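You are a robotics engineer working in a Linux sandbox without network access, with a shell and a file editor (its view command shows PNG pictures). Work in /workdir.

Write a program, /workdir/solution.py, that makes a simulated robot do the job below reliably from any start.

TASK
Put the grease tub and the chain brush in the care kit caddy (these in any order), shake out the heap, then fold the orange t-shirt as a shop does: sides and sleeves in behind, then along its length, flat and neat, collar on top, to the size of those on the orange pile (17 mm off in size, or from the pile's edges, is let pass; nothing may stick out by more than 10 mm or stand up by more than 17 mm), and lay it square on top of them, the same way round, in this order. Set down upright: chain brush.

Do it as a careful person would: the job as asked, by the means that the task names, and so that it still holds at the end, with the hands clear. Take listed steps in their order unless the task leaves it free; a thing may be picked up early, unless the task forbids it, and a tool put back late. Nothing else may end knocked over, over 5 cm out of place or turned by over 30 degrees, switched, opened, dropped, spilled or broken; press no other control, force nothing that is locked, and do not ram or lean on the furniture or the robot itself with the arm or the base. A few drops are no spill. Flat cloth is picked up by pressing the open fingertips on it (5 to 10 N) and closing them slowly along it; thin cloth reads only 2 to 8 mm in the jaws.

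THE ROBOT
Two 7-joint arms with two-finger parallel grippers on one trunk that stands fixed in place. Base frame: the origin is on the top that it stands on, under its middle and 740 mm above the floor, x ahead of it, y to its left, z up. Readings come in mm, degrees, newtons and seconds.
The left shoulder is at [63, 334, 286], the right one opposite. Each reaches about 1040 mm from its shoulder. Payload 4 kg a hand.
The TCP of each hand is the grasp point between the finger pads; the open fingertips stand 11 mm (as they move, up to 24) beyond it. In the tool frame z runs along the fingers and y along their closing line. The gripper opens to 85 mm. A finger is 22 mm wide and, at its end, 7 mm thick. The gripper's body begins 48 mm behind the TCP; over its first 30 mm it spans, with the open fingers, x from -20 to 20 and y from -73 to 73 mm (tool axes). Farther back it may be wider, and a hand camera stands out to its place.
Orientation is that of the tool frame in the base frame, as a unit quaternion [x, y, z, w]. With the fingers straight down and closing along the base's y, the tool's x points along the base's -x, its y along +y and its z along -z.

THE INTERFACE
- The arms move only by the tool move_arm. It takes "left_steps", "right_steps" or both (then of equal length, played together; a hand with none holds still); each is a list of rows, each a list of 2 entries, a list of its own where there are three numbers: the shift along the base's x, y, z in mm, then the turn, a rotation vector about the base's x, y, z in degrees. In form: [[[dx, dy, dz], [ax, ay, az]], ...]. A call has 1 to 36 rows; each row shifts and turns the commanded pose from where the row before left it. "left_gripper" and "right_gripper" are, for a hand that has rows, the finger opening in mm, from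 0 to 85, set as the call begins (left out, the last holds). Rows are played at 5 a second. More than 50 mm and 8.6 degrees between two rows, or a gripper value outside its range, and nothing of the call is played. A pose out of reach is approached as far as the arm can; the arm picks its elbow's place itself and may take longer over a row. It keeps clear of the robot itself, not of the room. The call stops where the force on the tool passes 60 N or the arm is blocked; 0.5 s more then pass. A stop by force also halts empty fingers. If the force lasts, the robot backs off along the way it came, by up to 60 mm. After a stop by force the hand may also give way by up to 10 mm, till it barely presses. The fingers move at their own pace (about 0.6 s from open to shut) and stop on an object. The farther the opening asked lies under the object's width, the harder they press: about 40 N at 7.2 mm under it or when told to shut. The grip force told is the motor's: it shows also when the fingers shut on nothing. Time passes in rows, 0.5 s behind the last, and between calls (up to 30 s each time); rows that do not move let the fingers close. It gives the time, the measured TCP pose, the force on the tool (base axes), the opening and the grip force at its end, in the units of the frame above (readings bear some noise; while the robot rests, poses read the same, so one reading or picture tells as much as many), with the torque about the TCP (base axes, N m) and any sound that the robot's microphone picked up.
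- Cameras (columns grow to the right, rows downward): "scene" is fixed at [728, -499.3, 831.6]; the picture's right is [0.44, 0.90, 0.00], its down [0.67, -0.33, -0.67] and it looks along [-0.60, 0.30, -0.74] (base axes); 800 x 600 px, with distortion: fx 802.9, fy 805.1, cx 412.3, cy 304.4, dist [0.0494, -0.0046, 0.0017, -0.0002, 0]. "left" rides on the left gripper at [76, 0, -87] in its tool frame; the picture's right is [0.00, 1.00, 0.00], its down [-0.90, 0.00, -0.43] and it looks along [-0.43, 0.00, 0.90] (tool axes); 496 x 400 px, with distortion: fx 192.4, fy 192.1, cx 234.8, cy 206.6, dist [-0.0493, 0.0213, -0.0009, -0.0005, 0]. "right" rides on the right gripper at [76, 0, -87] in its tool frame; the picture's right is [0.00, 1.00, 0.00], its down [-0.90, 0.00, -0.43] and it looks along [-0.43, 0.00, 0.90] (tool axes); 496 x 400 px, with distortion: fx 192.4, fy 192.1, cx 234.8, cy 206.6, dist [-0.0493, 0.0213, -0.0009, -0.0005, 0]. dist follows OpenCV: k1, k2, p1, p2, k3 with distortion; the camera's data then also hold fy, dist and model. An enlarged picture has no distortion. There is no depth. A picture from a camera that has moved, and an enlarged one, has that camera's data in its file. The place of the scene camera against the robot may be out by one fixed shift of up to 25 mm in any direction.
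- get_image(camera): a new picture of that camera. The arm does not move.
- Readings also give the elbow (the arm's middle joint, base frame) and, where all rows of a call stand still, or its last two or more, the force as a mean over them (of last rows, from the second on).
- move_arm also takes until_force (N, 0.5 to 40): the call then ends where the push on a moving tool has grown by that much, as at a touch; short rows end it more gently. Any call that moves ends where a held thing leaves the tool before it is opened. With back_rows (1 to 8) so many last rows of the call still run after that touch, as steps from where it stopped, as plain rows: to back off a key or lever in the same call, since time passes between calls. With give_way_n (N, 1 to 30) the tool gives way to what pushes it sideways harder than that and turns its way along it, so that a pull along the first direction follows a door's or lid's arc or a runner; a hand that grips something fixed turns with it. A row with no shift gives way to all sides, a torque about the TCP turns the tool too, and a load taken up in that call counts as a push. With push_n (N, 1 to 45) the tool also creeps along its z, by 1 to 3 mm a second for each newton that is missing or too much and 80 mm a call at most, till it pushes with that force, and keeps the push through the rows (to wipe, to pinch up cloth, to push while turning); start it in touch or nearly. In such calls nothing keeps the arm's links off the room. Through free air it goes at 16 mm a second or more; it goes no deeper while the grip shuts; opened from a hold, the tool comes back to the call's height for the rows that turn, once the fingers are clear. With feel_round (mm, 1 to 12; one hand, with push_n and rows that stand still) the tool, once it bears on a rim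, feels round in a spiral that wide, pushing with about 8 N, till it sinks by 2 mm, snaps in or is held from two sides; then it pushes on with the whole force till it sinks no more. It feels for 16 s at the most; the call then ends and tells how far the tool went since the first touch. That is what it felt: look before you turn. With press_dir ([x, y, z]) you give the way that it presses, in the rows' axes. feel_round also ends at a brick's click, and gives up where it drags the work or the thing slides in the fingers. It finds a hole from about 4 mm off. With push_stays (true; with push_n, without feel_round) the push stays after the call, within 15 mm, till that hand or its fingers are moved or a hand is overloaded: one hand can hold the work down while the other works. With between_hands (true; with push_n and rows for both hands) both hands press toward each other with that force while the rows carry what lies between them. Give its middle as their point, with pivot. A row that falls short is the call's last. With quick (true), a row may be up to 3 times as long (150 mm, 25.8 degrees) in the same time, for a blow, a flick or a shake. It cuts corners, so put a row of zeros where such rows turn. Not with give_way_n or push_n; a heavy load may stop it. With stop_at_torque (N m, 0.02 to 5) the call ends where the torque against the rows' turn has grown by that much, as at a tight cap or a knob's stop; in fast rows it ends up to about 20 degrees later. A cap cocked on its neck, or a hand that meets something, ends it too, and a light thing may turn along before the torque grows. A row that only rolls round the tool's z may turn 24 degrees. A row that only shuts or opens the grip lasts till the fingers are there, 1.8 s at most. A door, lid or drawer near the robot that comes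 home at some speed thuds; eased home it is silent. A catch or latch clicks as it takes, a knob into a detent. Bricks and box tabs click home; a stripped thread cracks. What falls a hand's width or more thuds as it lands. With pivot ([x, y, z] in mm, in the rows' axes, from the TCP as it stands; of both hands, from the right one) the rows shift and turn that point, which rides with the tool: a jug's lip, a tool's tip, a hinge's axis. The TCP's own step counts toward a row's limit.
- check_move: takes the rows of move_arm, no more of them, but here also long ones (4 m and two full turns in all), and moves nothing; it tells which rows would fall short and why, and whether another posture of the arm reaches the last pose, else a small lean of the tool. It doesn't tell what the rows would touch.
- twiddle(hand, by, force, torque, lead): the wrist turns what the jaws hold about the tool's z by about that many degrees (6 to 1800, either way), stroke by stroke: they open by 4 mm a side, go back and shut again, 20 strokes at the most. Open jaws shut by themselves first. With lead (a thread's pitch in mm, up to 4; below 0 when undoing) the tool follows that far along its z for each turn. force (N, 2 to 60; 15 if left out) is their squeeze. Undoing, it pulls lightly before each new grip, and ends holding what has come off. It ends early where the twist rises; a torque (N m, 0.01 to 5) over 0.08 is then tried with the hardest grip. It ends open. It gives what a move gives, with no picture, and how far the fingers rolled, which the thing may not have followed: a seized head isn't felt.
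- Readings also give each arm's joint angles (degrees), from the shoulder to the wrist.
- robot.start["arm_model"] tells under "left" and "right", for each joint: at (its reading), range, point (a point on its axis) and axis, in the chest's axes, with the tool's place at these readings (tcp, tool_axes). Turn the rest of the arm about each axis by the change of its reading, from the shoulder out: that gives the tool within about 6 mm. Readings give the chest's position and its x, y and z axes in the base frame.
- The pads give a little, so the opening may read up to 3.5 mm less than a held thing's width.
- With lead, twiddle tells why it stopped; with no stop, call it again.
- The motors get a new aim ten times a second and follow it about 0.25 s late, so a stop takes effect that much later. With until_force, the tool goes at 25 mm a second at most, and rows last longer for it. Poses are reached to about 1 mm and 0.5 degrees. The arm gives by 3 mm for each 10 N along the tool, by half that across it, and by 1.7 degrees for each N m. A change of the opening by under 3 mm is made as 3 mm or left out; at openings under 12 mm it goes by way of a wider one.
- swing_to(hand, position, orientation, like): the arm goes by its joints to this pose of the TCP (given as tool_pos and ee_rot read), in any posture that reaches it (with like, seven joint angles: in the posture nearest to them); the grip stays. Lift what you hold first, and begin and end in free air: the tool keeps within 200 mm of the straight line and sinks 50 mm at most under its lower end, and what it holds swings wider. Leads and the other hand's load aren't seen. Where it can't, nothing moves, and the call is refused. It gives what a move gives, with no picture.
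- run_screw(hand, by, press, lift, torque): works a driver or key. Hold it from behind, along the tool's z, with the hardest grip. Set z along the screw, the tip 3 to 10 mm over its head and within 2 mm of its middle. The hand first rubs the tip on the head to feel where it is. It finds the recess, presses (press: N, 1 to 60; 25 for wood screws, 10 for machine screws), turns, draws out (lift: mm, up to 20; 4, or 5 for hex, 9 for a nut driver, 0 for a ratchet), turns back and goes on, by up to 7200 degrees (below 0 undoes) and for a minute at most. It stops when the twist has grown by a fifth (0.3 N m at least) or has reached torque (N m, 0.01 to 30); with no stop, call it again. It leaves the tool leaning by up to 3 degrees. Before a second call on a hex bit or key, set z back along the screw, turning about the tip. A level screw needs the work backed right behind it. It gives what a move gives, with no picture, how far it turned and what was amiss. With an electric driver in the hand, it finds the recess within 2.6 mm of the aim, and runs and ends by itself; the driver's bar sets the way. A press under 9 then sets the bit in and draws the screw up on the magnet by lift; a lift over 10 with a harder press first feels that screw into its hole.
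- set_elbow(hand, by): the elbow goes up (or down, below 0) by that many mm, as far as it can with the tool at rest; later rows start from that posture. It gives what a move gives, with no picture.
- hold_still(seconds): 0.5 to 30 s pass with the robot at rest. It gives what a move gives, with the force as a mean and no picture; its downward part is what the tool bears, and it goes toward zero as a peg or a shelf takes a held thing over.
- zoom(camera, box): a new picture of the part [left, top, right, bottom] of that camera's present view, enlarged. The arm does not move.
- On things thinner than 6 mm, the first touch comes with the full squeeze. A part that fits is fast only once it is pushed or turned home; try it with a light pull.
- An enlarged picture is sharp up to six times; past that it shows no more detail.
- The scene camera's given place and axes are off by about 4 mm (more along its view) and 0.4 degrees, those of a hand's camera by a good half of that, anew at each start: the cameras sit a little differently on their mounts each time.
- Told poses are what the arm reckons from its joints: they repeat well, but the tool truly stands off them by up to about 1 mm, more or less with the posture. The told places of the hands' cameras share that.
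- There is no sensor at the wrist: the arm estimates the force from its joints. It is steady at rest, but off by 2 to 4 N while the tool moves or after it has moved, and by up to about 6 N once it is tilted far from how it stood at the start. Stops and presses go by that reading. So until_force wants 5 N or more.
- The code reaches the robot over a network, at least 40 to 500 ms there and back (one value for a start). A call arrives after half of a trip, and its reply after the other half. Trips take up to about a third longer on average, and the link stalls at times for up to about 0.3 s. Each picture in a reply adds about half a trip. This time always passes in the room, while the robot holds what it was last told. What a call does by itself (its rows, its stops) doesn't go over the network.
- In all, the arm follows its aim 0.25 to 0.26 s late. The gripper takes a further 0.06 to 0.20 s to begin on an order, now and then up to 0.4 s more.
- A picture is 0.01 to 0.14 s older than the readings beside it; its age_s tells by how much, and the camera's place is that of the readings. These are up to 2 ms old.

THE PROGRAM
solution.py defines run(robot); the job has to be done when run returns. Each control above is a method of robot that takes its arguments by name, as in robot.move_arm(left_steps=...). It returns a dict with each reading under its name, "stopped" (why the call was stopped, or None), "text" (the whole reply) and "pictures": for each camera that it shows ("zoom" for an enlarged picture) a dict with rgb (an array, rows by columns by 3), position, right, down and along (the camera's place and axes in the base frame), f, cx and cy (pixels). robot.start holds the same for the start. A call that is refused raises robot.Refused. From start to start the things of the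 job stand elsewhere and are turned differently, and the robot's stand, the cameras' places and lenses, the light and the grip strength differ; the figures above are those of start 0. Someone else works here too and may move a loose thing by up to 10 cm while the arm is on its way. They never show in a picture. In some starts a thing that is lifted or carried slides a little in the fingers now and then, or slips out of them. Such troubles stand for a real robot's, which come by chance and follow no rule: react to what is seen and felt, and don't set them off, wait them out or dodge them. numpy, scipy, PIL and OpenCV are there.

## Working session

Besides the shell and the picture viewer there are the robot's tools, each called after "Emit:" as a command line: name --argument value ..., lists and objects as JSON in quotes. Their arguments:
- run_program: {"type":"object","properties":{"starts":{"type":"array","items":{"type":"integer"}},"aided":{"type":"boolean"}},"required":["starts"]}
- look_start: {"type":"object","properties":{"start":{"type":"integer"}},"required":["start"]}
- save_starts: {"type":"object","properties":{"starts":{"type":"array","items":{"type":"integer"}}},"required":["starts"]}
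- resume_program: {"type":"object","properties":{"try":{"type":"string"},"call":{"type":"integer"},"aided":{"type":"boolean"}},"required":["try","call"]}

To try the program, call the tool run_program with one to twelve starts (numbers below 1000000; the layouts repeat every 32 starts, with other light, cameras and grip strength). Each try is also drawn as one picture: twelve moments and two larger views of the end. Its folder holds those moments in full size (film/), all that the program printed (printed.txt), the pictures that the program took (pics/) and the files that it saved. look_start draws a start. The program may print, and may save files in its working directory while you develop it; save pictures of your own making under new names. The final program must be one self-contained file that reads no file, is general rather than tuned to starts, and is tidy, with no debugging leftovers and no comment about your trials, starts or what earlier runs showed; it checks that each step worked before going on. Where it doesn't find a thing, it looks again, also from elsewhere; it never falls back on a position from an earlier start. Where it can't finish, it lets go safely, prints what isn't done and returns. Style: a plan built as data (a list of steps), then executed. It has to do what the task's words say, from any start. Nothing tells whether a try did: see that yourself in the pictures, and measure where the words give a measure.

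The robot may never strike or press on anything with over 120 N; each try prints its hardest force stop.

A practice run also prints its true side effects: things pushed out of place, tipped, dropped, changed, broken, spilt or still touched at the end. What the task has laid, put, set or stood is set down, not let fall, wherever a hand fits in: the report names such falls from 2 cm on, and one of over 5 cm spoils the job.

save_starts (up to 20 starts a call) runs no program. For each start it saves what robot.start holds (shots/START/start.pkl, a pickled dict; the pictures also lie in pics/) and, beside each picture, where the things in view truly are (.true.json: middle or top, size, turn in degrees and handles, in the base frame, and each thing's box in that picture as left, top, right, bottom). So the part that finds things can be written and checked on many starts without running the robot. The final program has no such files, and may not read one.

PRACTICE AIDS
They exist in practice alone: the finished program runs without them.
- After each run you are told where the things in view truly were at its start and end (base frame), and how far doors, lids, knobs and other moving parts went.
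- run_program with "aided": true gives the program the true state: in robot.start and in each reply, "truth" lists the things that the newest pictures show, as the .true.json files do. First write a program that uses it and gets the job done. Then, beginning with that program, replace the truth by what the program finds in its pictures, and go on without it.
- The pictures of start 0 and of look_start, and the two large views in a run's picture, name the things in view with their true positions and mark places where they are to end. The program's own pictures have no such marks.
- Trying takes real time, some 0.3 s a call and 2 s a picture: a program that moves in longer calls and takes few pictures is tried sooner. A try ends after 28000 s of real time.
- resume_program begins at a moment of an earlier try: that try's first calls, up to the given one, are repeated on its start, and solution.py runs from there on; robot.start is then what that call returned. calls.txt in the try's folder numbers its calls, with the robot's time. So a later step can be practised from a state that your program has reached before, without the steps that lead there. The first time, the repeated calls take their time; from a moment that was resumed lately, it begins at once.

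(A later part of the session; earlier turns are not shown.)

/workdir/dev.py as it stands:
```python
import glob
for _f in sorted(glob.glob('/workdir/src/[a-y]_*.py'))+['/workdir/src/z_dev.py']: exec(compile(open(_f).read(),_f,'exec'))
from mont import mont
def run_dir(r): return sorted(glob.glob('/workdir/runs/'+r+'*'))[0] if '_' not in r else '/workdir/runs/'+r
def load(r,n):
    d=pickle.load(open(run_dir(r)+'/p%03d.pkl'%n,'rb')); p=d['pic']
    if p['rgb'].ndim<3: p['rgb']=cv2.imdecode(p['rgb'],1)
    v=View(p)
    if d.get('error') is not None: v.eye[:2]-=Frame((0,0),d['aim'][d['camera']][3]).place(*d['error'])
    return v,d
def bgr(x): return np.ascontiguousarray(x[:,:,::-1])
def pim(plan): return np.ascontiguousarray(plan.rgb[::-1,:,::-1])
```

View /workdir/runs/067_start121/film.png

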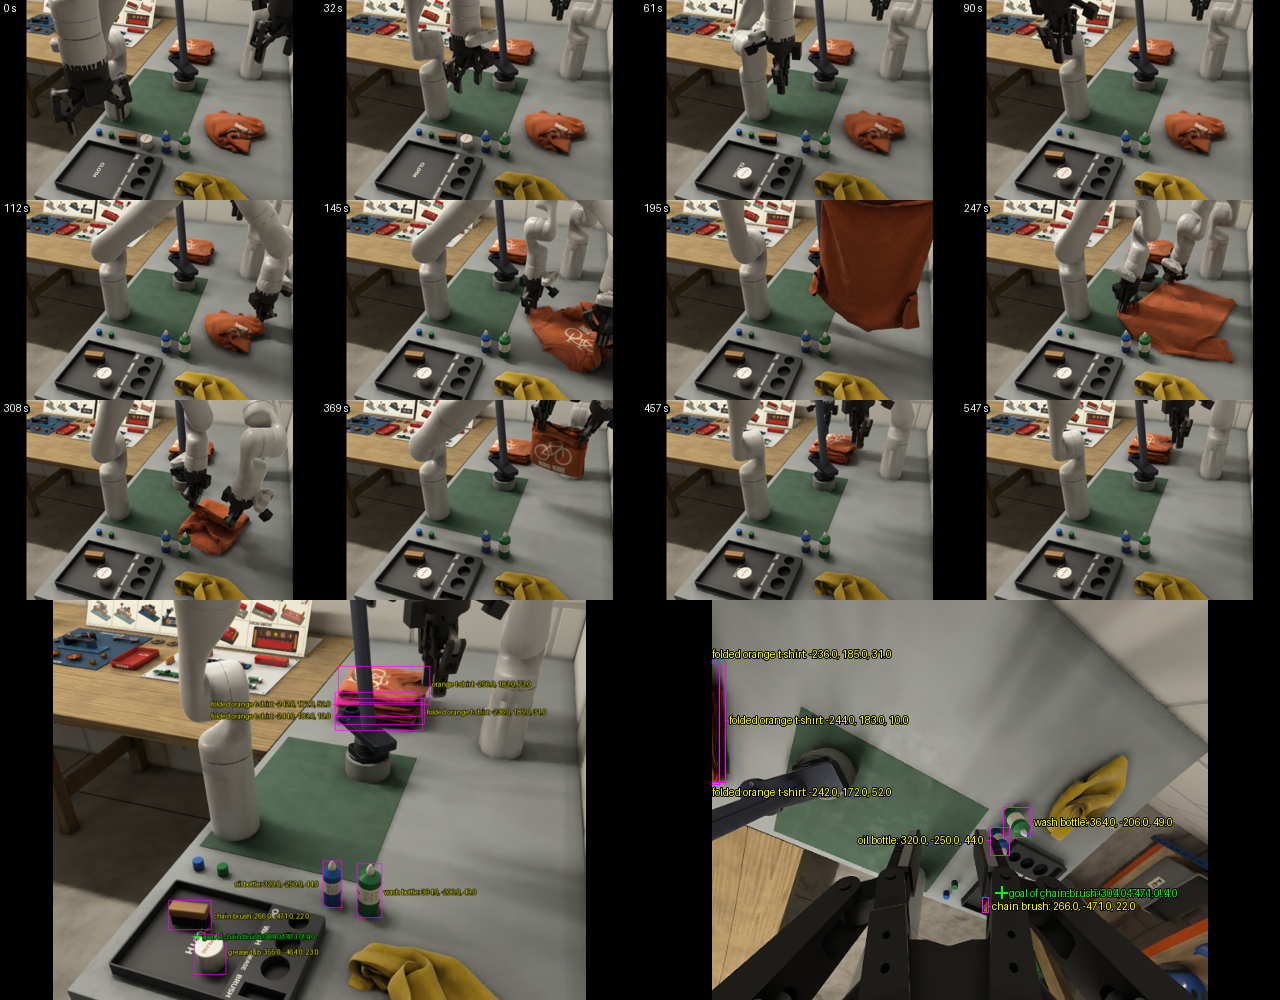

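```bash
cd /workdir; python3 - <<'E'
import json,glob
for s in (121,113,123):
  for f in sorted(glob.glob(f'shots/{s}/pics/*scene.true.json')):
    j=json.load(open(f)); 
    for k,v in j.items():
        if isinstance(v,list):
            for t in v:
                if isinstance(t,dict) and 'folded' in t.get('name',''): print(s,json.dumps(t)[:400])
        elif 'fold' in k: print(s,k,v)
E
```

```text
(no output)
```

```bash
cd /workdir; head -c 1500 shots/121/pics/000_scene.true.json; echo; grep -o '"name": "[^"]*"' shots/121/pics/*.true.json | sort | uniq -c | head -40
```

```text
{"time_s": 0.0, "things": [{"name": "grease tub", "centre": [275.0, -300.0, 19.0], "size": [40.0, 40.0, 38.0], "yaw": -50.0, "tilt": 0, "foot_top_z": [0.0, 38.0], "box": [341, 402, 379, 452]}, {"name": "care kit caddy", "top": [304.0, -471.0, 4.0], "size": [170.0, 170.0], "yaw": -45.0}, {"name": "chain brush", "centre": [226.0, -348.0, 18.0], "size": [20.0, 60.0, 36.0], "yaw": -34.0, "tilt": 0, "foot_top_z": [0.0, 36.0], "box": [275, 395, 332, 434]}, {"name": "orange t-shirt", "centre": [346.0, 0.0, 22.0], "corners": [[454.0, -24.0, 11.0], [354.0, 129.0, 5.0], [241.0, 39.0, 15.0], [303.0, -85.0, 16.0]], "top_z": 65.0, "own_corners": [[290.0, 4.0, 3.0], [352.0, 3.0, 2.0], [344.0, -70.0, 1.0], [363.0, 122.0, 2.0]], "lies_open": 0.22, "neck": [403.0, 9.0, 2.0], "box": [535, 329, 717, 461]}, {"name": "care kit caddy", "centre": [335.0, -440.0, 11.0], "size": [180.0, 268.0, 22.0], "yaw": -45.0, "tilt": 0, "foot_top_z": [0.0, 22.0], "box": [83, 419, 409, 618]}, {"name": "oil bottle", "centre": [320.0, -250.0, 44.0], "size": [29.0, 29.0, 88.0], "yaw": -45.0, "tilt": 0, "foot_top_z": [0.0, 88.0], "box": [405, 391, 433, 461]}, {"name": "wash bottle", "centre": [364.0, -206.0, 49.0], "size": [35.0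, 35.0, 98.0], "yaw": -45.0, "tilt": 0, "foot_top_z": [0.0, 98.0], "box": [456, 395, 493, 476]}, {"name": "yellow polishing cloth", "centre": [517.0, -225.0, 16.0], "corners": [[617.0, -229.0, 3.0], [610.0, -125.0, 8.0], [455.0, -222.0, 14.0], [476.0, -301.0, 1.0]], "top_z": 56.0, "own_corners
      2 shots/121/pics/000_left.true.json:"name": "bottle cap"
      2 shots/121/pics/000_left.true.json:"name": "care kit caddy"
      1 shots/121/pics/000_left.true.json:"name": "chain brush"
      1 shots/121/pics/000_left.true.json:"name": "grease tub"
      1 shots/121/pics/000_left.true.json:"name": "oil bottle"
      1 shots/121/pics/000_left.true.json:"name": "orange t-shirt"
      1 shots/121/pics/000_left.true.json:"name": "wash bottle"
      1 shots/121/pics/000_left.true.json:"name": "yellow polishing cloth"
      2 shots/121/pics/000_right.true.json:"name": "bottle cap"
      2 shots/121/pics/000_right.true.json:"name": "care kit caddy"
      1 shots/121/pics/000_right.true.json:"name": "chain brush"
      1 shots/121/pics/000_right.true.json:"name": "grease tub"
      1 shots/121/pics/000_right.true.json:"name": "oil bottle"
      1 shots/121/pics/000_right.true.json:"name": "orange t-shirt"
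      1 shots/121/pics/000_right.true.json:"name": "wash bottle"
      1 shots/121/pics/000_right.true.json:"name": "yellow polishing cloth"
      2 shots/121/pics/000_scene.true.json:"name": "bottle cap"
      2 shots/121/pics/000_scene.true.json:"name": "care kit caddy"
      1 shots/121/pics/000_scene.true.json:"name": "chain brush"
      1 shots/121/pics/000_scene.true.json:"name": "grease tub"
      1 shots/121/pics/000_scene.true.json:"name": "oil bottle"
      1 shots/121/pics/000_scene.true.json:"name": "orange t-shirt"
      1 shots/121/pics/000_scene.true.json:"name": "wash bottle"
      1 shots/121/pics/000_scene.true.json:"name": "yellow polishing cloth"
```

```bash
cd /workdir; ls runs/067_start121/film; ls runs/067_start121/pics | grep png | tail -30 | tr '\n' ' '; python3 - <<'E'
import cv2,glob,numpy as np
d='runs/067_start121/pics/'
fs=[f for f in sorted(glob.glob(d+'*_zoom.png')) if int(f[-12:-9])>=195]
print([f[-12:-9] for f in fs])
pick=[fs[0]]+[f for f in fs if f[-12:-9] in ('273','330')]+fs[-3:]
ims=[cv2.resize(cv2.imread(f),(500,480)) for f in pick]
for im,f in zip(ims,pick): cv2.putText(im,f[-12:-9],(5,20),0,0.7,(0,255,255),2)
cv2.imwrite('v/b.png',np.vstack([np.hstack(ims[:3]),np.hstack(ims[3:6])]))
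E
```

```text
00_0s.png
01_32s.png
02_61s.png
03_90s.png
04_112s.png
05_145s.png
06_195s.png
07_247s.png
08_308s.png
09_369s.png
10_457s.png
11_547s.png
272_left.png 273_zoom.png 275_left.png 276_zoom.png 278_left.png 279_zoom.png 296_left.png 297_zoom.png 299_left.png 300_zoom.png 302_left.png 303_zoom.png 310_left.png 311_zoom.png 314_left.png 315_zoom.png 317_left.png 318_zoom.png 329_left.png 330_zoom.png 332_left.png 333_zoom.png 335_left.png 336_zoom.png 347_left.png 348_zoom.png 350_left.png 351_zoom.png 353_left.png 354_zoom.png ['197', '202', '273', '276', '279', '297', '300', '303', '311', '315', '318', '330', '333', '336', '348', '351', '354']
```

View /workdir/v/b.png

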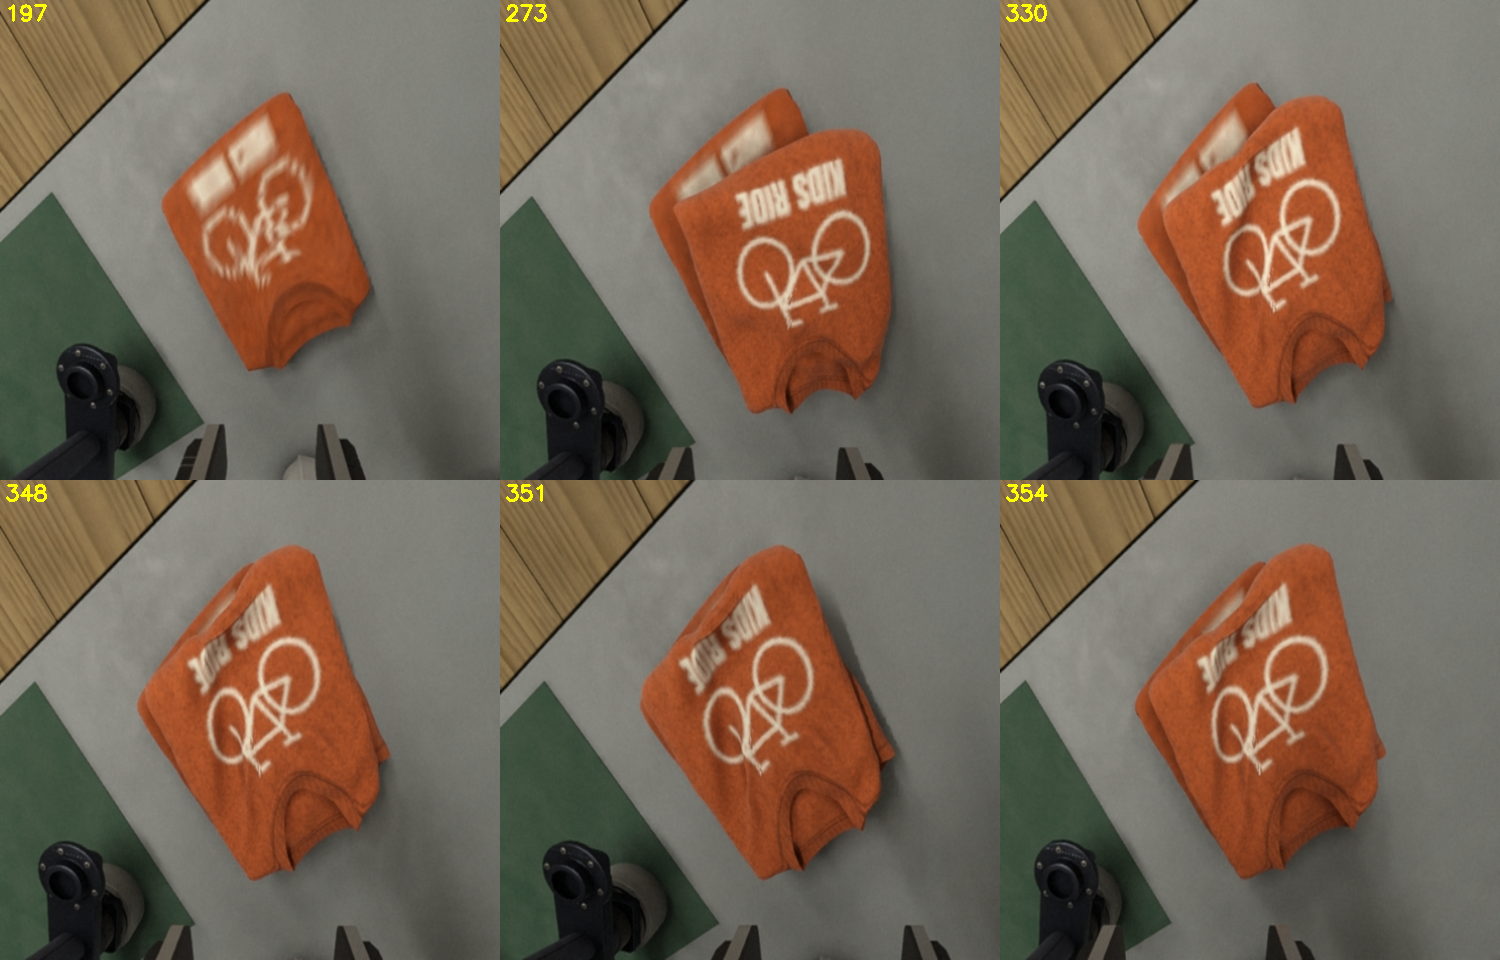

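```bash
cd /workdir; ls *.py | tr '\n' ' '; grep -l "class Fake\|class Sim" *.py; cat replay.py | head -70; sed -n 45,95p src/i_pile.py; grep -n "def tug" -A32 src/*.py | cut -d- -f3-; grep -n "def check_hold" -A12 src/*.py | cut -d- -f3-;  grep -n "def hanging" -A12 src/*.py | cut -d- -f3-
```

```text
adv.py big.py cal.py col.py dev.py e60.py e62.py edit.py elb.py ex.py ex10.py ex11.py ex12.py ex13.py ex14.py ex15.py ex16.py ex17.py ex18.py ex19.py ex2.py ex20.py ex21.py ex22.py ex23.py ex24.py ex25.py ex26.py ex27.py ex28.py ex3.py ex30.py ex31.py ex31r.py ex32.py ex33.py ex4.py ex40.py ex5.py ex6.py ex7.py ex8.py ex9.py exB_old.py ex_open.py ex_unfold.py exc.py exlib.py fake.py fakeB.py fin.py fin2.py first.py fits.py fits2.py fr.py frs.py gaps.py gate.py geo.py hang.py hg.py hm.py hm2.py ik.py jumps.py lays.py lf.py lf2.py lg.py lib.py lib0.py lp.py mkstate.py mont.py ms.py old_h_fold.py old_i_pile_A.py old_i_pile_H.py own.py pics.py piles.py piles2.py piles_true.py pilev.py pin.py pk.py pk2.py plus.py pm.py pmiss.py post.py pp.py replay.py show.py sk.py sn.py solution.py st.py stages.py states_.py t.py t1.py t2.py t3.py t4.py t5.py t6.py t7.py t8.py t9.py tb.py tips.py tops.py tr.py tt.py uk.py unused.py us.py ut.py uv.py uw.py ux.py zs.py fake.py
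"replay.py RUN_start [first step]: runs solution.py on a kinematic stand-in that answers with the recorded pictures of the nearest step"
import sys,os,re,glob,pickle,cv2,numpy as np
r='/workdir/runs/'+sys.argv[1]; os.makedirs('/tmp/rp',exist_ok=True); os.chdir('/tmp/rp'); os.system('rm -f /tmp/rp/*')
G={}; exec(compile(open('/workdir/solution.py').read(),'solution.py','exec'),G); globals().update({k:v for k,v in G.items() if not k.startswith('__')})
L=open(r+'/log.txt').read(); steps=[(m[0],int(m[1])) for m in re.findall(r'== (.*) call \d+ pic (\d+)',L)]
P={}
for f in sorted(glob.glob(r+'/p*.pkl')):
    d=pickle.load(open(f,'rb')); d['pic']['rgb']=cv2.imdecode(d['pic']['rgb'],1); P[int(f[-7:-4])]=d
ALIAS={"make room at the shirt's shoulders":"lift the folded shirt","check the left hand's camera":"open the heap"}
class Robot:
    class Refused(Exception): pass
    def __init__(s):
        s.start=pickle.load(open('/workdir/shots/%d/start.pkl'%(int(r.split('start')[1])%32),'rb')); s.r=dict(s.start); s.ch={h:Chain(h,s.start['arm_model'][h]) for h in HANDS}
    def step(s): return [l for l in open('log.txt') if l.startswith('==')][-1][3:].split(' call')[0]
    def out(s): return {**{k:v for k,v in s.r.items() if k not in('pictures','truth')},'stopped':None,'text':'time_s','time_s':0}
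    def pose(s,h): return pose_from_reading(s.r[h+'_tool_pos'],s.r[h+'_ee_rot'])
    def move_arm(s,**k):
        for h in HANDS:
            for d,a in k.get(h+'_steps',[]):
                assert np.linalg.norm(d)<=(150 if k.get('quick') else 50) and np.linalg.norm(a)<=(25.8 if k.get('quick') else 8.6),(d,a)
                s.r[h+'_tool_pos']=np.add(s.r[h+'_tool_pos'],d); s.r[h+'_ee_rot']=(Rotation.from_rotvec(a,degrees=True)*Rotation.from_quat(s.r[h+'_ee_rot'])).as_quat()
                j=np.array(s.r[h+'_joint angles'])
                for _ in range(3): j=s.ch[h].nearer(j,s.pose(h))
                s.r[h+'_joint angles']=j
            if h+'_gripper' in k:
                g=k[h+'_gripper']; assert 0<=g<=85,g; s.r[h+'_finger_gap']=g or (7 if 'lift' in s.step() else 3); s.r[h+'_grip_force']=0 if g else 40
        return s.out()
    def swing_to(s,hand,position,orientation,like):
        s.r.update({hand+'_tool_pos':position,hand+'_ee_rot':orientation,hand+'_joint angles':like}); return s.out()
    def set_elbow(s,hand,by):
        ch=s.ch[hand]; q=s.pose(hand); j=np.array(s.r[hand+'_joint angles']); z=ch.place(j)[2][3,2]+by; sw=ch.swivel(j)
        q[3]=in_range(hand,q,q[3]); s.r[hand+'_joint angles']=min((ch.posture(q,a*(np.sign(sw) if hand=='left' else -1)) for a in range(0,70,8)),key=lambda j:abs(ch.place(j)[2][3,2]-z)); return s.out()
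    def get_image(s,camera,zoom=False):
        name=s.step(); name=name if name in dict(steps) else ALIAS.get(name,name); i=[n for n,_ in steps].index(name) if name in dict(steps) else None
        lo,hi=(steps[i][1],(steps[i+1][1] if i+1<len(steps) else 999)) if i is not None else (steps[-1][1]-6,999)
        at=s.pose(camera)[:3] if camera in HANDS else 0
        c=[n for n in P if lo<n<=hi and (n%1==0)] or [lo]
        n=min(c,key=lambda n:np.linalg.norm(P[n]['aim'].get(P[n]['camera'],np.zeros(3))[:3]-at)+300*(P[n]['camera']!=camera)+50*((P[n]['pic'].get('dist') is None or not np.any(P[n]['pic']['dist']))!=zoom))
        return {**s.out(),'pictures':{camera:P[n]['pic'],'zoom':P[n]['pic']}}
    def zoom(s,camera,box): return s.get_image(camera,True)
_h=G['hangs_below']; G['hangs_below']=lambda *a:_h(*a) and False
G['run'](Robot())
        room = min([y + 0.5 * max(abs(abs(x) - 72) - 25, 0) for x, y in bottles if y > -30], default=np.inf)
        log("room", np.round(room)) #DEV
        if room > 36:
            return
        fold = job.shirt.place(0, own[abs(own[:, 0]) < 12, 1].min())
        tug(job.arms, fold, -job.shirt.along, min(56 - room, 35), 0, -100)
        job.sight = None


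def hanging(frame, width, z):
    """Stops for both hands as they hold the folded shirt by its shoulders; the frame points the way its collar will."""
    return pair(frame.origin, frame.angle - 90, width, z, (frame.angle - 270, frame.angle + 90))


def pinch_layers(arms, shirt, places, inner, outer):
    """Pinches the folded shirt from its upper edge to a line across it. The inner fingers come to that line from
    the fold's side, so that they push a curled hem before them, and stay on it while the hands shut."""
    opening, width, sweep = outer - inner, places[1] - places[0], 22
    line = Frame(shirt.place(places.mean(), (inner + outer) / 2 - sweep), shirt.angle + 180)
    arms.grip(HANDS, opening)
    arms.steer(in_turn(hanging(line, width, 42)), cant=-4)
    ends = {hand: grazing(moved(arms.aim[hand], -sweep * line.along), opening) for hand in HANDS}
    arms.go({hand: [moved(end, sweep * line.along, 23), moved(end, up=20), end] for hand, end in ends.items()}, step=8)
    for gap in (*np.linspace(opening, 15, 5)[1:], 0):
        by = (opening - 15) / 8 - 0.5 if gap else 3
        arms.go({hand: grazing(moved(arms.aim[hand], by * line.along), max(gap, 10)) for hand in HANDS}, grip=gap)


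def hangs_below(arms, frame, level):
    """Whether cloth hangs down past a level, between the hands."""
    view = arms.look("scene")
    x, z = np.meshgrid(np.arange(-110.0, 110, 2), np.arange(0.0, 300, 2))
    pixels = view.project(np.dstack([frame.place(x, 0), z])).astype(np.float32)
    cloth = opened(orange(cv2.remap(view.rgb, pixels[..., 0], pixels[..., 1], cv2.INTER_LINEAR)), 2)
    log("hangs to", [z[cloth & (abs(x - k) < 15)].min(initial=999) for k in (-60, 0, 60)], "level", round(level)) #DEV
    return np.sum(cloth & (z < level)) > 60


def take_shoulders(job):
    """Pinches all layers of the folded shirt at both its shoulders, and lifts it."""
    own = align_frame(job, -200)
    arms, shirt = job.arms, job.shirt
    rows = np.array([side_edges(own, -33, 3) + [8, -8], side_edges(own, -50, 6), side_edges(own, -90, 25)])
    places, top = np.array([rows[:, 1].max() + 20, rows[:, 0].min() - 20]), collar_top(own)
    edge = max(own[abs(own[:, 0] - x) < 9, 1].max() for x in places)
    fold = np.mean([own[abs(own[:, 0] - x) < 15, 1].min() for x in places / 2])
    inner = top - np.clip(85 + 1.6 * (top - fold - 235), 70, 115)
    line = Frame(shirt.place(places.mean(), inner + 40), shirt.angle + 180)
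    log("shoulders", rows.round().tolist(), "top", top.round(), "edge", edge.round(), "L", (top - fold).round(), "inner", (inner - top).round()) #DEV
    arms.travel({"left": [*line.place(130, 60), 240, line.angle - 270]})
    arms.travel({"right": [[400, 120, 260, 130], [*line.place(-110, -20), 220, line.angle + 30]]})
src/d_handling.py:98:def tug(arms, edge, outward, by, level, near_yaw, aside=(0, 0)):
    """The left hand pinches an edge of the folded shirt and draws it outward, and aside."""
    spot = edge - 9 * outward
    yaw = nearest_yaw("left", spot, heading(outward) + 90, near_yaw)
    arms.travel({"left": [*spot, level + 65, yaw]}, grip=38)
    low = arms.plan({"left": [[*spot, level, yaw]]}, 38, cant=0)["left"][-1]
    arms.go({"left": [moved(low, up=60), moved(grazing(low, 38), up=level)]}, step=13)
    for gap in (28, 18, 0):
        arms.go({"left": moved(arms.aim["left"], -5 * outward)}, grip=gap)
    with contextlib.suppress(Slip):
        arms.go({"left": [moved(arms.aim["left"], up=8), moved(arms.aim["left"], by * outward + aside, 8)]}, step=6)
    arms.grip(["left"], 26)
    arms.go({"left": [moved(arms.aim["left"], 14 * outward, 4), moved(arms.aim["left"], 14 * outward, 65)]}, step=12)


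def shake(arms, across):
    """Both hands flick the hanging cloth to and fro."""
    swings = [(-50, 0), (50, -50)] * 2 + [(0, 0), (0, 0)]
    arms.go({hand: [moved(arms.aim[hand], out * across, up) for out, up in swings] for hand in HANDS}, step=149, quick=True)


def pair(centre, angle, width, z, yaws):
    """Stops for both hands, side by side: angle is the direction from the left one to the right one."""
    return {hand: [*(np.asarray(centre) + side * width / 2 * toward(angle)), z, yaw]
            for hand, side, yaw in zip(HANDS, (-1, 1), yaws)}


def in_turn(*pairs):
    return {hand: [stops[hand] for stops in pairs] for hand in HANDS}
src/d_handling.py:86:def check_hold(arms, hands):
    if not all(holds_cloth(arms, hand) for hand in hands):
        raise Slip("the cloth has slipped from the fingers")


def stroke_out(arms, direction, length, levels):
    """Lets go, and strokes down the edge that stood between the fingers."""
    arms.grip(levels, 24)
    ends = {hand: moved(grazing(arms.aim[hand], 24), length * direction, level) for hand, level in levels.items()}
    arms.go({hand: [moved(end, -0.8 * length * direction), end] for hand, end in ends.items()}, step=12)


def tug(arms, edge, outward, by, level, near_yaw, aside=(0, 0)):
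src/i_pile.py:54:def hanging(frame, width, z):
    """Stops for both hands as they hold the folded shirt by its shoulders; the frame points the way its collar will."""
    return pair(frame.origin, frame.angle - 90, width, z, (frame.angle - 270, frame.angle + 90))


def pinch_layers(arms, shirt, places, inner, outer):
    """Pinches the folded shirt from its upper edge to a line across it. The inner fingers come to that line from
    the fold's side, so that they push a curled hem before them, and stay on it while the hands shut."""
    opening, width, sweep = outer - inner, places[1] - places[0], 22
    line = Frame(shirt.place(places.mean(), (inner + outer) / 2 - sweep), shirt.angle + 180)
    arms.grip(HANDS, opening)
    arms.steer(in_turn(hanging(line, width, 42)), cant=-4)
    ends = {hand: grazing(moved(arms.aim[hand], -sweep * line.along), opening) for hand in HANDS}
```

```bash
cd /workdir; for s in 121 113 119; do echo == $s; awk '{printf "%s:%s:%s ", $1,$2,substr($4,1,5)}' runs/067_start$s/calls.txt | tr ' ' '\n' | sed -n 150,215p | tr '\n' ' '; echo; done; grep -l '"25"\|"57"\|"89"' truth_*.json | xargs grep -o '"\(25\|57\|89\)": *\[[^]]*\]'; grep -o '"\(27\|59\|91\)": *\[[^]]*\]' truth_*.json; ls -d runs/*start{25,57,89,27,59,91,17,49,81}
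```

```text
== 121
150:303.2:get_i 151:305.6:move_ 152:308.2:move_ 153:309.3:move_ 154:310.8:move_ 155:312.0:move_ 156:317.7:move_ 157:319.7:move_ 158:323.4:swing 159:324.4:move_ 160:324.6:get_i 161:325.7:move_ 162:325.8:get_i 163:326.0:zoom 164:327.6:move_ 165:331.9:swing 166:336.7:move_ 167:336.8:get_i 168:337.1:zoom 169:338.7:move_ 170:344.2:move_ 171:346.6:move_ 172:347.6:set_e 173:348.8:move_ 174:350.3:move_ 175:351.9:move_ 176:355.0:move_ 177:356.4:move_ 178:357.9:move_ 179:359.3:move_ 180:360.6:move_ 181:362.0:move_ 182:364.9:move_ 183:368.9:move_ 184:369.1:get_i 185:373.3:move_ 186:374.5:set_e 187:375.8:set_e 188:378.0:move_ 189:379.6:set_e 190:380.8:set_e 191:384.4:move_ 192:386.3:set_e 193:388.5:move_ 194:389.4:set_e 195:390.6:move_ 196:391.6:set_e 197:392.6:move_ 198:393.6:set_e 199:394.7:move_ 200:395.7:set_e 201:396.8:move_ 202:399.7:set_e 203:400.5:move_ 204:401.5:set_e 205:402.5:move_ 206:403.4:set_e 207:404.3:move_ 208:405.2:set_e 209:406.9:move_ 210:407.8:set_e 211:408.7:move_ 212:409.6:set_e 213:410.4:move_ 214:411.4:set_e 215:412.3:move_ 
== 113
150:304.7:move_ 151:306.2:move_ 152:307.9:move_ 153:310.3:move_ 154:315.5:move_ 155:315.8:get_i 156:316.2:get_i 157:319.0:move_ 158:321.8:move_ 159:323.1:move_ 160:324.6:move_ 161:326.0:move_ 162:331.8:move_ 163:334.4:move_ 164:339.8:swing 165:340.9:move_ 166:341.2:get_i 167:343.2:move_ 168:343.6:get_i 169:344.0:zoom 170:345.4:move_ 171:349.8:swing 172:354.2:move_ 173:354.4:get_i 174:354.8:zoom 175:357.0:move_ 176:362.2:move_ 177:365.7:swing 178:367.6:move_ 179:370.7:set_e 180:373.6:move_ 181:375.5:set_e 182:377.6:move_ 183:379.2:move_ 184:381.0:move_ 185:383.8:move_ 186:385.3:move_ 187:386.7:move_ 188:388.2:move_ 189:389.7:move_ 190:391.2:move_ 191:394.3:move_ 192:397.3:move_ 193:398.7:set_e 194:400.8:move_ 195:401.1:get_i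 196:405.7:move_ 197:407.1:set_e 198:408.7:move_ 199:409.7:set_e 200:411.1:set_e 201:412.2:move_ 202:413.3:set_e 203:414.5:move_ 204:415.5:set_e 205:416.9:move_ 206:417.9:set_e 207:419.1:move_ 208:420.2:set_e 209:421.6:set_e 210:422.7:move_ 211:423.9:set_e 212:425.1:move_ 213:426.2:move_ 214:428.4:set_e 215:430.1:move_ 
== 119
150:341.7:move_ 151:343.3:move_ 152:345.3:move_ 153:346.6:move_ 154:352.1:move_ 155:352.5:get_i 156:353.1:get_i 157:355.9:move_ 158:358.8:move_ 159:360.2:move_ 160:361.9:move_ 161:363.4:move_ 162:369.3:move_ 163:371.6:move_ 164:376.6:swing 165:377.9:move_ 166:378.3:get_i 167:379.8:move_ 168:380.2:get_i 169:380.8:zoom 170:382.8:move_ 171:387.3:swing 172:391.6:move_ 173:392.0:get_i 174:392.6:zoom 175:394.7:move_ 176:401.3:move_ 177:404.6:move_ 178:406.4:move_ 179:408.4:move_ 180:411.3:move_ 181:412.9:move_ 182:414.5:move_ 183:416.1:move_ 184:417.7:move_ 185:419.3:move_ 186:422.4:move_ 187:427.1:move_ 188:427.5:get_i 189:430.9:move_ 190:432.5:set_e 191:434.1:move_ 192:435.4:set_e 193:436.8:set_e 194:438.1:move_ 195:440.3:set_e 196:442.5:move_ 197:444.1:set_e 198:445.8:move_ 199:450.0:move_ 200:451.3:move_ 201:454.4:set_e 202:455.5:move_ 203:456.7:set_e 204:457.9:move_ 205:459.0:set_e 206:460.1:move_ 207:461.4:set_e 208:462.4:move_ 209:463.6:set_e 210:464.8:move_ 211:468.1:move_ 212:470.6:move_ 213:473.6:move_ 214:475.5:move_ 215:477.9:move_ 
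runs/028_start49
runs/029_start17
runs/030_start17
runs/055_start25
runs/056_start17
runs/056_start27
runs/057_start27
runs/060_start25
runs/061_start81
runs/062_start49
runs/063_start27ls: cannot access 'runs/*start57': No such file or directory
ls: cannot access 'runs/*start89': No such file or directory
ls: cannot access 'runs/*start59': No such file or directory
ls: cannot access 'runs/*start91': No such file or directory
```

```bash
cd /workdir; cat piles_true.py | head -30; cat fake.py | head -60; ls truth_*.json; cat truth_064.json; echo; grep "lay the shirt on the pile" runs/06[0-3]*/states.txt | head -3 | cut -c1-900; cat build.sh
```

```text
from dev import *
PILES={s:Frame(p[:2],p[2]) for s,p in {1:(-174,32,81.8),17: (-250.0, 108.0, 113.3), 2: (-208.0, 129.0, 66.5), 4: (-253.0, 23.0, 92.4), 9: (-290.0, 106.0, 74.7), 0: (-348.0, 137.0, 74.6), 13: (-251.0, 54.0, 76.1), 14: (-222.0, 45.0, 89.0), 18: (-190.0, 70.0, 65.5), 20: (-306.0, 100.0, 101.6), 8: (-174.0, 49.0, 65.8)}.items()}
exec(open('/workdir/piles_true.py').read())
class Fake(Arms):
    def __init__(self,aim,sw):
        self.chain={h:Chain(h,DEV_MODEL[h]) for h in HANDS}; self.things=np.zeros((0,7)); self.aim={h:np.array(aim[h],float) for h in HANDS}
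        self.J={h:self.chain[h].posture(self.aim[h],sw[h]) for h in HANDS}; self.g={h:6 for h in HANDS}; self.worst={}; self.calls=0; self.maxj={h:np.zeros(7) for h in HANDS}
    def joints(self,h): return self.J[h]
    def gap(self,h): return self.g[h]
    def measured(self,h): return self.aim[h].copy()
    def note(self):
        sw={h:self.chain[h].swivel(self.J[h]) for h in HANDS}
        for h in HANDS:
            c=clearances(h,self.aim[h],self.g[h],sw[h],self.things,self.other_arm(h)); self.maxj[h]=np.maximum(self.maxj[h],abs(self.J[h]))
            for k,v in c.items():
                if v[0]<self.worst.get(h[0]+'.'+k,(12,))[0]: self.worst[h[0]+'.'+k]=(int(v[0]),self.aim[h].round().astype(int).tolist(),int(sw[h]))
    def go(self,paths,step=STEP,grip=None,**o):
        ch=self.cut({h:np.atleast_2d(p) for h,p in paths.items()},step); self.calls+=1
        for h in ch:
            if grip is not None: self.g[h]=grip
        for i in range(1,len(next(iter(ch.values())))):
            for h in ch: self.J[h]=self.chain[h].follow(self.J[h],self.aim[h],[ch[h][i]])[0]; self.aim[h]=ch[h][i].copy()
            self.note()
    def swing(self,h,q,swivel=0.): self.aim[h]=np.array(q,float); self.J[h]=self.chain[h].posture(self.aim[h],swivel); self.calls+=1; self.note()
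    def set_elbow(self,h,s): self.swing(h,self.aim[h],s)
class J: pass
if __name__=='__main__':
  import sys
  for s,p in sorted(PILES.items(),key=lambda i:i[1].origin[1]):
    if sys.argv[1:] and str(s) not in sys.argv[1:]: continue
    job=J(); M=Frame((200,190),168); st=abreast(M,130,60); job.shirt=M; job.width=130
    job.arms=A=Fake({h:[*st[h],0,0] for h in HANDS},{'left':0,'right':-50}); job.pile=p; t=time.time(); L=[]
    import dev; dev.shots=lambda A,*a: L.append([(A.aim[h][4:]@np.c_[p.across,p.along]).round().astype(int).tolist() for h in HANDS]); lay_on_pile.__globals__['shots']=dev.shots
    A.grip=lambda hs,o,**k: A.g.update({h:o for h in hs}); lay_on_pile(job)
    print(s,p.place(0,-107).round(),round(p.angle),A.calls,'%.1fs'%(time.time()-t),L,str({k:v for k,v in A.worst.items() if v[0]<8}).replace(' ',''))
truth_064.json
truth_067.json
{"100":[-233,120,-43,-156,196],"102":[-163,219,-34,-129,310],"103":[-223,144,-59,-128,183],"104":[-188,122,-70,-83,151],"105":[-220,227,-61,-131,275],"106":[-124,146,-51,-37,209],"107":[-173,210,-59,-80,251],"108":[-180,174,-59,-91,224],"109":[-221,167,-60,-133,218],"110":[-201,112,-45,-115,174],"111":[-235,191,-46,-161,261]}

runs/060_start0/states.txt:{'name': 'lay the shirt on the pile', 'call': 152, 'time': 295.8, 'caddy': ([497.1, -68.7], 90.0), 'bottles': [([348.0, 115.0], 98), ([352.0, 50.0], 98), ([352.0, -196.0], 20), ([351.0, -150.0], 20)], 'places': {'grease tub': ([350.4, -5.5], 90.0), 'chain brush': ([351.0, -93.4], 85.24)}, 'shirt': ([316.4, 136.9], -21.14), 'pile': ([-348.5, 139.3], 74.64), 'held': [144.04588416404118, 165.6738195661365, 205.6738195661365], 'aim': {'left': [91.9, 146.91, 320.0, -111.14, 0.0, 0.0], 'right': [143.85, 281.26, 320.0, 248.86, -16.97, -16.97]}}
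runs/060_start1/states.txt:{'name': 'lay the shirt on the pile', 'call': 159, 'time': 329.2, 'caddy': ([646.3, -68.1], 90.0), 'bottles': [([504.0, 117.0], 98), ([503.0, 52.0], 98), ([503.0, -198.0], 20), ([503.0, -151.0], 20)], 'places': {'grease tub': ([505.2, -2.1], 90.0), 'chain brush': ([509.8, -89.9], 75.96)}, 'shirt': ([470.1, 154.2], -10.91), 'pile': ([-173.6, 30.6], 81.85), 'held': [131.1131283946308, 160.8615512406643, 200.8615512406643], 'aim': {'left': [248.74, 131.13, 320.0, -100.91, 0.0, 0.0], 'right': [273.55, 259.87, 320.0, 259.09, -25.98, -15.0]}}
runs/060_start14/states.txt:{'name': 'lay the shirt on the pile', 'call': 155, 'time': 291.9, 'caddy': ([550.0, -66.0], 90.0), 'bottles': [([402.0, 118.0], 98), ([404.0, 53.0], 98), ([405.0, -196.0], 20), ([405.0, -149.0], 20)], 'places': {'grease tub': ([402.7, -4.2], 90.0), 'chain brush': ([386.8, -73.1], 91.97)}, 'shirt': ([375.4, 156.9], -17.51), 'pile': ([-220.3, 42.6], 88.85), 'held': [143.47707682347624, 159.5535301238095, 199.5535301238095], 'aim': {'left': [150.51, 151.99, 320.0, -107.51, 0.0, 0.0], 'right': [193.67, 288.82, 320.0, 252.49, -25.98, -15.0]}}
#!/bin/bash
cd /workdir; cat src/[a-y]_*.py src/z_dev.py "$@" > solution.py; python3 -c "import ast;ast.parse(open('solution.py').read())"; date
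```

```bash
cd /workdir; for r in 063_start27 060_start25; do echo == $r; sed -n '/== lay the shirt on the pile/,/== pat the shirt flat/p' runs/$r/log.txt | cut -c1-200 | tail -42; done; grep -h "^pile" runs/0[56]*/log.txt | sort -u | awk '{print}' | wc -l
```

```text
== 063_start27
#190 elbow right by -4 sw -62 -> -65 want -64 [ 16.  53. -88.  87.  26.  77.  68.] 358.2 [-0.9  0.4 -0.2  0.2  0.   0. ]  []
#191 l  2 r 41 t359.2 [-117, 93, 266, -152, 4, 2] e1.2 F [-1, 0, 3] gap 6.8  sw-14 q 79 -15 -28 120 -3 72 91 
#191 r  2 r 41 t359.2 [4, 157, 266, 208, -21, -12] e1.4 F [0, 0, 0] gap 7.1  sw-58 q 22 47 -85 88 26 75 57 
#192 elbow left by 5 sw -15 -> -15 want 0 [ 80. -16. -28. 121.  -4.  73.  92.] 360.2 [-0.9 -0.1 -0.2  0.   0.1 -0.5]  []
#193 elbow right by -16 sw -59 -> -65 want -64 [ 22.  51. -91.  88.  31.  78.  54.] 361.3 [-0.9  0.9 -0.3  0.1 -0.3 -0. ]  []
#194 l  2 r 33 t362.6 [-151, 80, 272, -156, 3, 2] e0.6 F [-1, 1, 2] gap 6.8  sw-16 q 81 -15 -33 119 -5 74 88 
#194 r  2 r 33 t362.6 [-25, 135, 271, 204, -21, -12] e0.7 F [-1, 2, -2] gap 7.1  sw-62 q 25 48 -89 89 29 75 46 
#195 elbow left by 7 sw -17 -> -17 want 0 [ 82. -16. -34. 119.  -5.  75.  88.] 363.5 [-0.4 -0.2  0.2 -0.2 -0.2 -0.3]  []
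#196 l  2 r 21 t364.6 [-185, 66, 277, -160, 4, 2] e0.7 F [0, 0, 2] gap 6.8  sw-17 q 83 -14 -40 116 -5 76 83 
#196 r  2 r 21 t364.6 [-57, 114, 276, 200, -21, -12] e1.6 F [0, 1, 0] gap 7.1  sw-58 q 30 45 -87 89 28 72 40 
#197 elbow left by 7 sw -18 -> -18 want 0 [ 84. -15. -41. 116.  -6.  76.  83.] 365.5 [-0.3 -0.4 -0.1 -0.1  0.1 -0.1]  []
#198 l  2 r 28 t366.6 [-218, 49, 276, -167, 0, 0] e0.9 F [0, -1, 1] gap 6.8  sw-16 q 86 -13 -41 115 -9 74 87 
#198 r  2 r 28 t366.6 [-84, 81, 277, 193, -26, -15] e1.2 F [2, 2, 0] gap 7.1  sw-57 q 29 45 -87 93 23 64 33 
#199 elbow right by -19 sw -58 -> -65 want -64 [ 30.  50. -93.  94.  30.  67.  27.] 367.8 [-0.7  0.5 -0.4  0.  -0.2 -0.1]  []
#200 l  2 r 45 t368.9 [-249, 33, 276, -174, 0, 0] e0.5 F [0, -1, 1] gap 6.8  sw-13 q 88 -10 -48 113 -8 73 84 
#200 r  2 r 45 t368.9 [-113, 47, 277, 186, -26, -15] e1.3 F [1, 2, -2] gap 7.1  sw-59 q 34 46 -90 96 26 62 18 
#201 elbow right by 35 sw -59 -> -48 want -48 [ 34.  39. -81.  96.  16.  59.  28.] 371.0 [-1.1  0.2 -0.1 -0.  -0.2 -0.1]  []
#202 l  4 r 60 t372.6 [-239, -32, 276, -176, 4, 0] e0.6 F [0, 1, 1] gap 6.8  sw7 q 94 6 -57 104 9 73 66 
#202 r  4 r 60 t372.6 [-103, -22, 276, 184, 0, -30] e1.6 F [1, 2, 0] gap 7.1  sw-48 q 60 45 -68 76 11 90 14 
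#203 elbow left by 2 sw 7 -> 7 want 0 [ 94.   6. -58. 105.  10.  73.  66.] 373.6 [-0.  -0.3 -0.4 -0.  -0.1 -0.4]  []
#204 l  2 r 42 t375.4 [-235, -64, 277, -178, 4, 0] e1.0 F [-2, -1, 1] gap 6.8  sw13 q 98 12 -57 100 14 74 63 
#204 r  2 r 42 t375.4 [-97, -58, 276, 183, 0, -30] e1.0 F [0, 1, 0] gap 7.1  sw-45 q 59 41 -69 82 9 86 11 TIGHT {'post': (2, 2)}
#205 elbow left by 6 sw 14 -> 1 want 0 [138.   6.  -8. 101.   5.  73.  74.] 377.9 [-0.7 -0.1  0.5 -0.2 -0.  -0.3]  []
#206 l  5 r 56 t379.5 [-231, -128, 269, -177, 3, -2] e0.7 F [-1, 0, 1] gap 6.8  sw2 q 136 13 -8 93 6 71 75 TIGHT {'other arm': (3, 3)}
#206 r  5 r 56 t379.5 [-94, -122, 268, 183, 27, -47] e0.9 F [-1, 2, -1] gap 7.1  sw-51 q 79 58 -61 65 2 108 0 TIGHT {'post': (2, 0), 'other arm': (3, 3)}
#207 elbow right by 44 sw -52 -> -31 want -32 [ 86.  51. -39.  66.  -9. 110.  13.] 381.2 [-1.   0.2  0.4  0.1 -0.1 -0. ]  []
#208 l  2 r 38 t382.2 [-231, -159, 265, -178, 3, 2] e1.2 F [0, 0, 1] gap 6.8  sw2 q 138 20 -5 84 5 77 77 TIGHT {'other arm': (7, 0)}
#208 r  2 r 38 t382.2 [-94, -154, 265, 182, 27, -47] e1.8 F [0, 1, 0] gap 7.1  sw-31 q 87 49 -39 70 -10 105 11 TIGHT {'post': (6, 2), 'other arm': (7, 0)}
#209 l 20 r122 t389.4 [-238, -2, 75, -178, 0, -1] e4.3 F [0, -4, 8] gap 7.1  sw5 q 131 18 -15 133 11 27 66 TIGHT {'other arm': (-17, 9)}
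#209 r 20 r122 t389.4 [-100, 4, 75, 183, -15, -27] e3.9 F [2, -2, 6] gap 7.5  sw-23 q 64 43 -32 103 -10 46 54 TIGHT {'post': (-5, 14), 'other arm': (-17, 9)}
#210 l  2 r 42 t392.0 [-238, -2, 77, -177, 0, -1] e5.6 F [-2, 0, 3] gap 36.0  sw5 q 132 18 -15 134 11 27 65 
#210 r  2 r 42 t392.0 [-100, 4, 76, 183, -15, -27] e5.0 F [2, 0, 0] gap 36.4  sw-23 q 63 44 -33 103 -10 46 55 
#211 l  8 r 30 t394.6 [-239, 73, 75, -178, 2, 3] e2.3 F [-1, -1, 1] gap 36.0  sw5 q 135 14 -17 141 11 28 59 
#211 r  8 r 30 t394.6 [-101, 78, 85, 183, -15, -26] e3.0 F [1, 2, -1] gap 36.4  sw-23 q 61 47 -31 91 -7 56 56 
#212 l  4 r 11 t396.4 [-240, 61, 126, -178, 0, 0] e0.7 F [0, 1, 2] gap 36.0  sw2 q 127 4 -21 137 2 38 72 
#212 r  4 r 11 t396.4 [-102, 66, 137, 182, -15, -26] e0.8 F [1, 2, 0] gap 36.4  sw-22 q 61 41 -32 90 -8 61 53 
#213 l  6 r  2 t398.6 [-262, 5, 240, -178, 0, 0] e0.5 F [-1, 0, 0] gap 36.0  sw0 q 125 0 -23 115 0 64 73 
#213 r  6 r  2 t398.6 [-73, 13, 240, 182, 0, -24] e0.7 F [1, 0, -1] gap 36.4  sw-18 q 71 30 -31 83 -4 83 37 
#214 r  7 r  4 t401.3 [12, 120, 270, 158, 0, 0] e0.5 F [2, 2, 0] gap 36.4  sw-7 q 68 15 -21 91 6 73 21 
#215 elbow right by -7 sw -8 -> -17 want -16 [ 54.  20. -43.  91.  14.  75.  14.] 403.0 [-0.6  0.4 -0.4  0.2 -0.2  0.2]  []
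#216 r  6 r  5 t405.0 [200, 149, 301, 120, 0, 0] e1.0 F [1, 1, 0] gap 36.4  sw-5 q 30 7 -30 96 3 77 13 
== pat the shirt flat call 216 pic 48
== 060_start25
== lay the shirt on the pile call 155 pic 40
#156 l  6 r 44 t349.7 [26, 122, 281, -131, 0, 0] e0.9 F [-1, 0, 0] gap 5.9  sw-1 q 67 -4 -11 111 -1 73 97 
#156 r  6 r 44 t349.7 [124, 234, 280, 229, -17, -17] e1.8 F [2, -1, -2] gap 4.5  sw-37 q 24 40 -53 69 8 91 111 
#157 elbow right by -23 sw -37 -> -50 want -48 [ 21.  46. -68.  69.  18.  94. 103.] 351.3 [-1.2 -0.7 -0.9  0.3 -0.1 -0.1]  []
#158 l  6 r 38 t353.3 [-90, 102, 257, -149, 3, 2] e1.1 F [-1, 2, -1] gap 5.9  sw-10 q 80 -13 -22 122 -1 70 91 
#158 r  6 r 38 t353.3 [43, 183, 257, 211, -15, -9] e1.2 F [1, 0, 0] gap 4.5  sw-37 q 25 35 -64 86 14 73 78 
#159 elbow left by 2 sw -10 -> -2 want 0 [104. -13.  -5. 122.   3.  70.  84.] 355.2 [-0.1 -0.1 -1.  -0.3 -0.3 -0.1]  []
#160 elbow right by -25 sw -38 -> -50 want -48 [ 22.  42. -77.  86.  24.  77.  69.] 356.8 [-1.  -0.5 -1.4  0.   0.2 -0. ]  []
#161 l 10 r 46 t359.8 [-272, 51, 264, -166, 3, 2] e1.7 F [-1, 1, -2] gap 5.6  sw-5 q 118 -5 -35 114 0 72 58 TIGHT {'wall': (9, 2)}
#161 r 10 r 46 t359.8 [-121, 89, 264, 194, -17, -5] e1.9 F [2, -2, 0] gap 4.5  sw-37 q 47 32 -67 90 20 62 34 
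#162 elbow right by -26 sw -37 -> -50 want -48 [ 44.  40. -80.  90.  32.  67.  24.] 361.4 [-1.1  0.1 -1.6 -0.1  0.   0.1]  []
#163 l  6 r 35 t363.6 [-388, 33, 264, -175, 3, 2] e1.6 F [-2, 1, 0] gap 5.6  sw8 q 134 8 -46 103 7 74 36 
#163 r  6 r 35 t363.6 [-231, 47, 264, 185, -18, -5] e1.5 F [1, -1, -1] gap 4.5  sw-45 q 66 41 -68 78 32 67 8 
#164 elbow left by 2 sw 8 -> 0 want 0 [173.   5.  -2. 105.   1.  74.  44.] 366.8 [-0.7  0.2 -1.1 -0.1 -0.3 -0. ]  []
#165 l 10 r 63 t369.7 [-375, -144, 258, -180, 0, 0] e1.6 F [-2, 1, 0] gap 5.6  sw6 q 149 22 -12 83 4 74 61 
#165 r 10 r 63 t369.7 [-218, -142, 258, 180, -15, -26] e1.1 F [0, -1, -1] gap 3.8  sw-49 q 68 43 -75 89 17 61 -3 
#166 l 18 r 59 t375.1 [-377, 21, 72, -180, 0, 0] e1.4 F [-3, 0, 2] gap 5.9  sw5 q 160 22 -13 127 9 30 43 
#166 r 18 r 59 t375.1 [-221, 22, 73, 181, -17, -17] e2.5 F [3, -4, 5] gap 4.9  sw-50 q 64 59 -61 90 34 47 7 
#167 l  2 r 25 t377.5 [-377, 22, 71, -180, 0, 0] e1.1 F [-3, 0, 0] gap 36.0  sw6 q 160 22 -13 127 9 30 43 
#167 r  2 r 25 t377.5 [-221, 22, 74, 181, -17, -18] e3.1 F [0, 0, -1] gap 36.4  sw-50 q 64 59 -61 90 34 47 7 
#168 l  6 r 20 t379.9 [-376, 74, 74, -180, 0, 0] e1.3 F [-1, 0, -1] gap 36.0  sw6 q 162 19 -17 134 12 27 33 
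#168 r  6 r 20 t379.9 [-219, 77, 81, 180, -21, -12] e3.1 F [1, -1, 0] gap 36.4  sw-48 q 61 57 -60 91 37 44 10 
#169 l  4 r 12 t381.8 [-378, 63, 124, -180, 0, 0] e1.4 F [-3, 2, 1] gap 36.0  sw7 q 153 13 -26 128 9 40 38 
#169 r  4 r 12 t381.8 [-220, 66, 132, 180, -21, -12] e0.8 F [1, -1, -2] gap 36.4  sw-48 q 60 53 -63 89 33 49 10 
#170 l  6 r  3 t384.2 [-401, 9, 240, -180, 0, 0] e0.8 F [-2, 1, -1] gap 36.0  sw5 q 147 8 -29 106 4 65 46 
#170 r  6 r  3 t384.2 [-194, 11, 240, 180, -7, -4] e0.3 F [0, 0, -1] gap 36.4  sw-40 q 73 39 -62 79 30 74 0 
#171 elbow right by -19 sw -40 -> -50 want -48 [ 71.  44. -72.  80.  38.  78.  -5.] 386.4 [ 0.3  0.  -0.9 -0.2 -0.  -0.2]  []
#172 r  8 r  6 t388.8 [13, 120, 270, 158, 0, 0] e0.4 F [0, 0, -1] gap 36.4  sw-39 q 38 31 -75 90 31 81 -3 
#173 elbow right by -21 sw -40 -> -50 want -48 [ 37.  38. -84.  91.  38.  86. -10.] 390.2 [-0.7 -0.3  0.   0.1 -0.2  0.1]  []
#174 r  6 r  3 t392.2 [201, 150, 301, 120, 0, 0] e1.1 F [-1, -1, -1] gap 36.4  sw-43 q -2 30 -92 95 30 86 -17 
== pat the shirt flat call 174 pic 40
90
```

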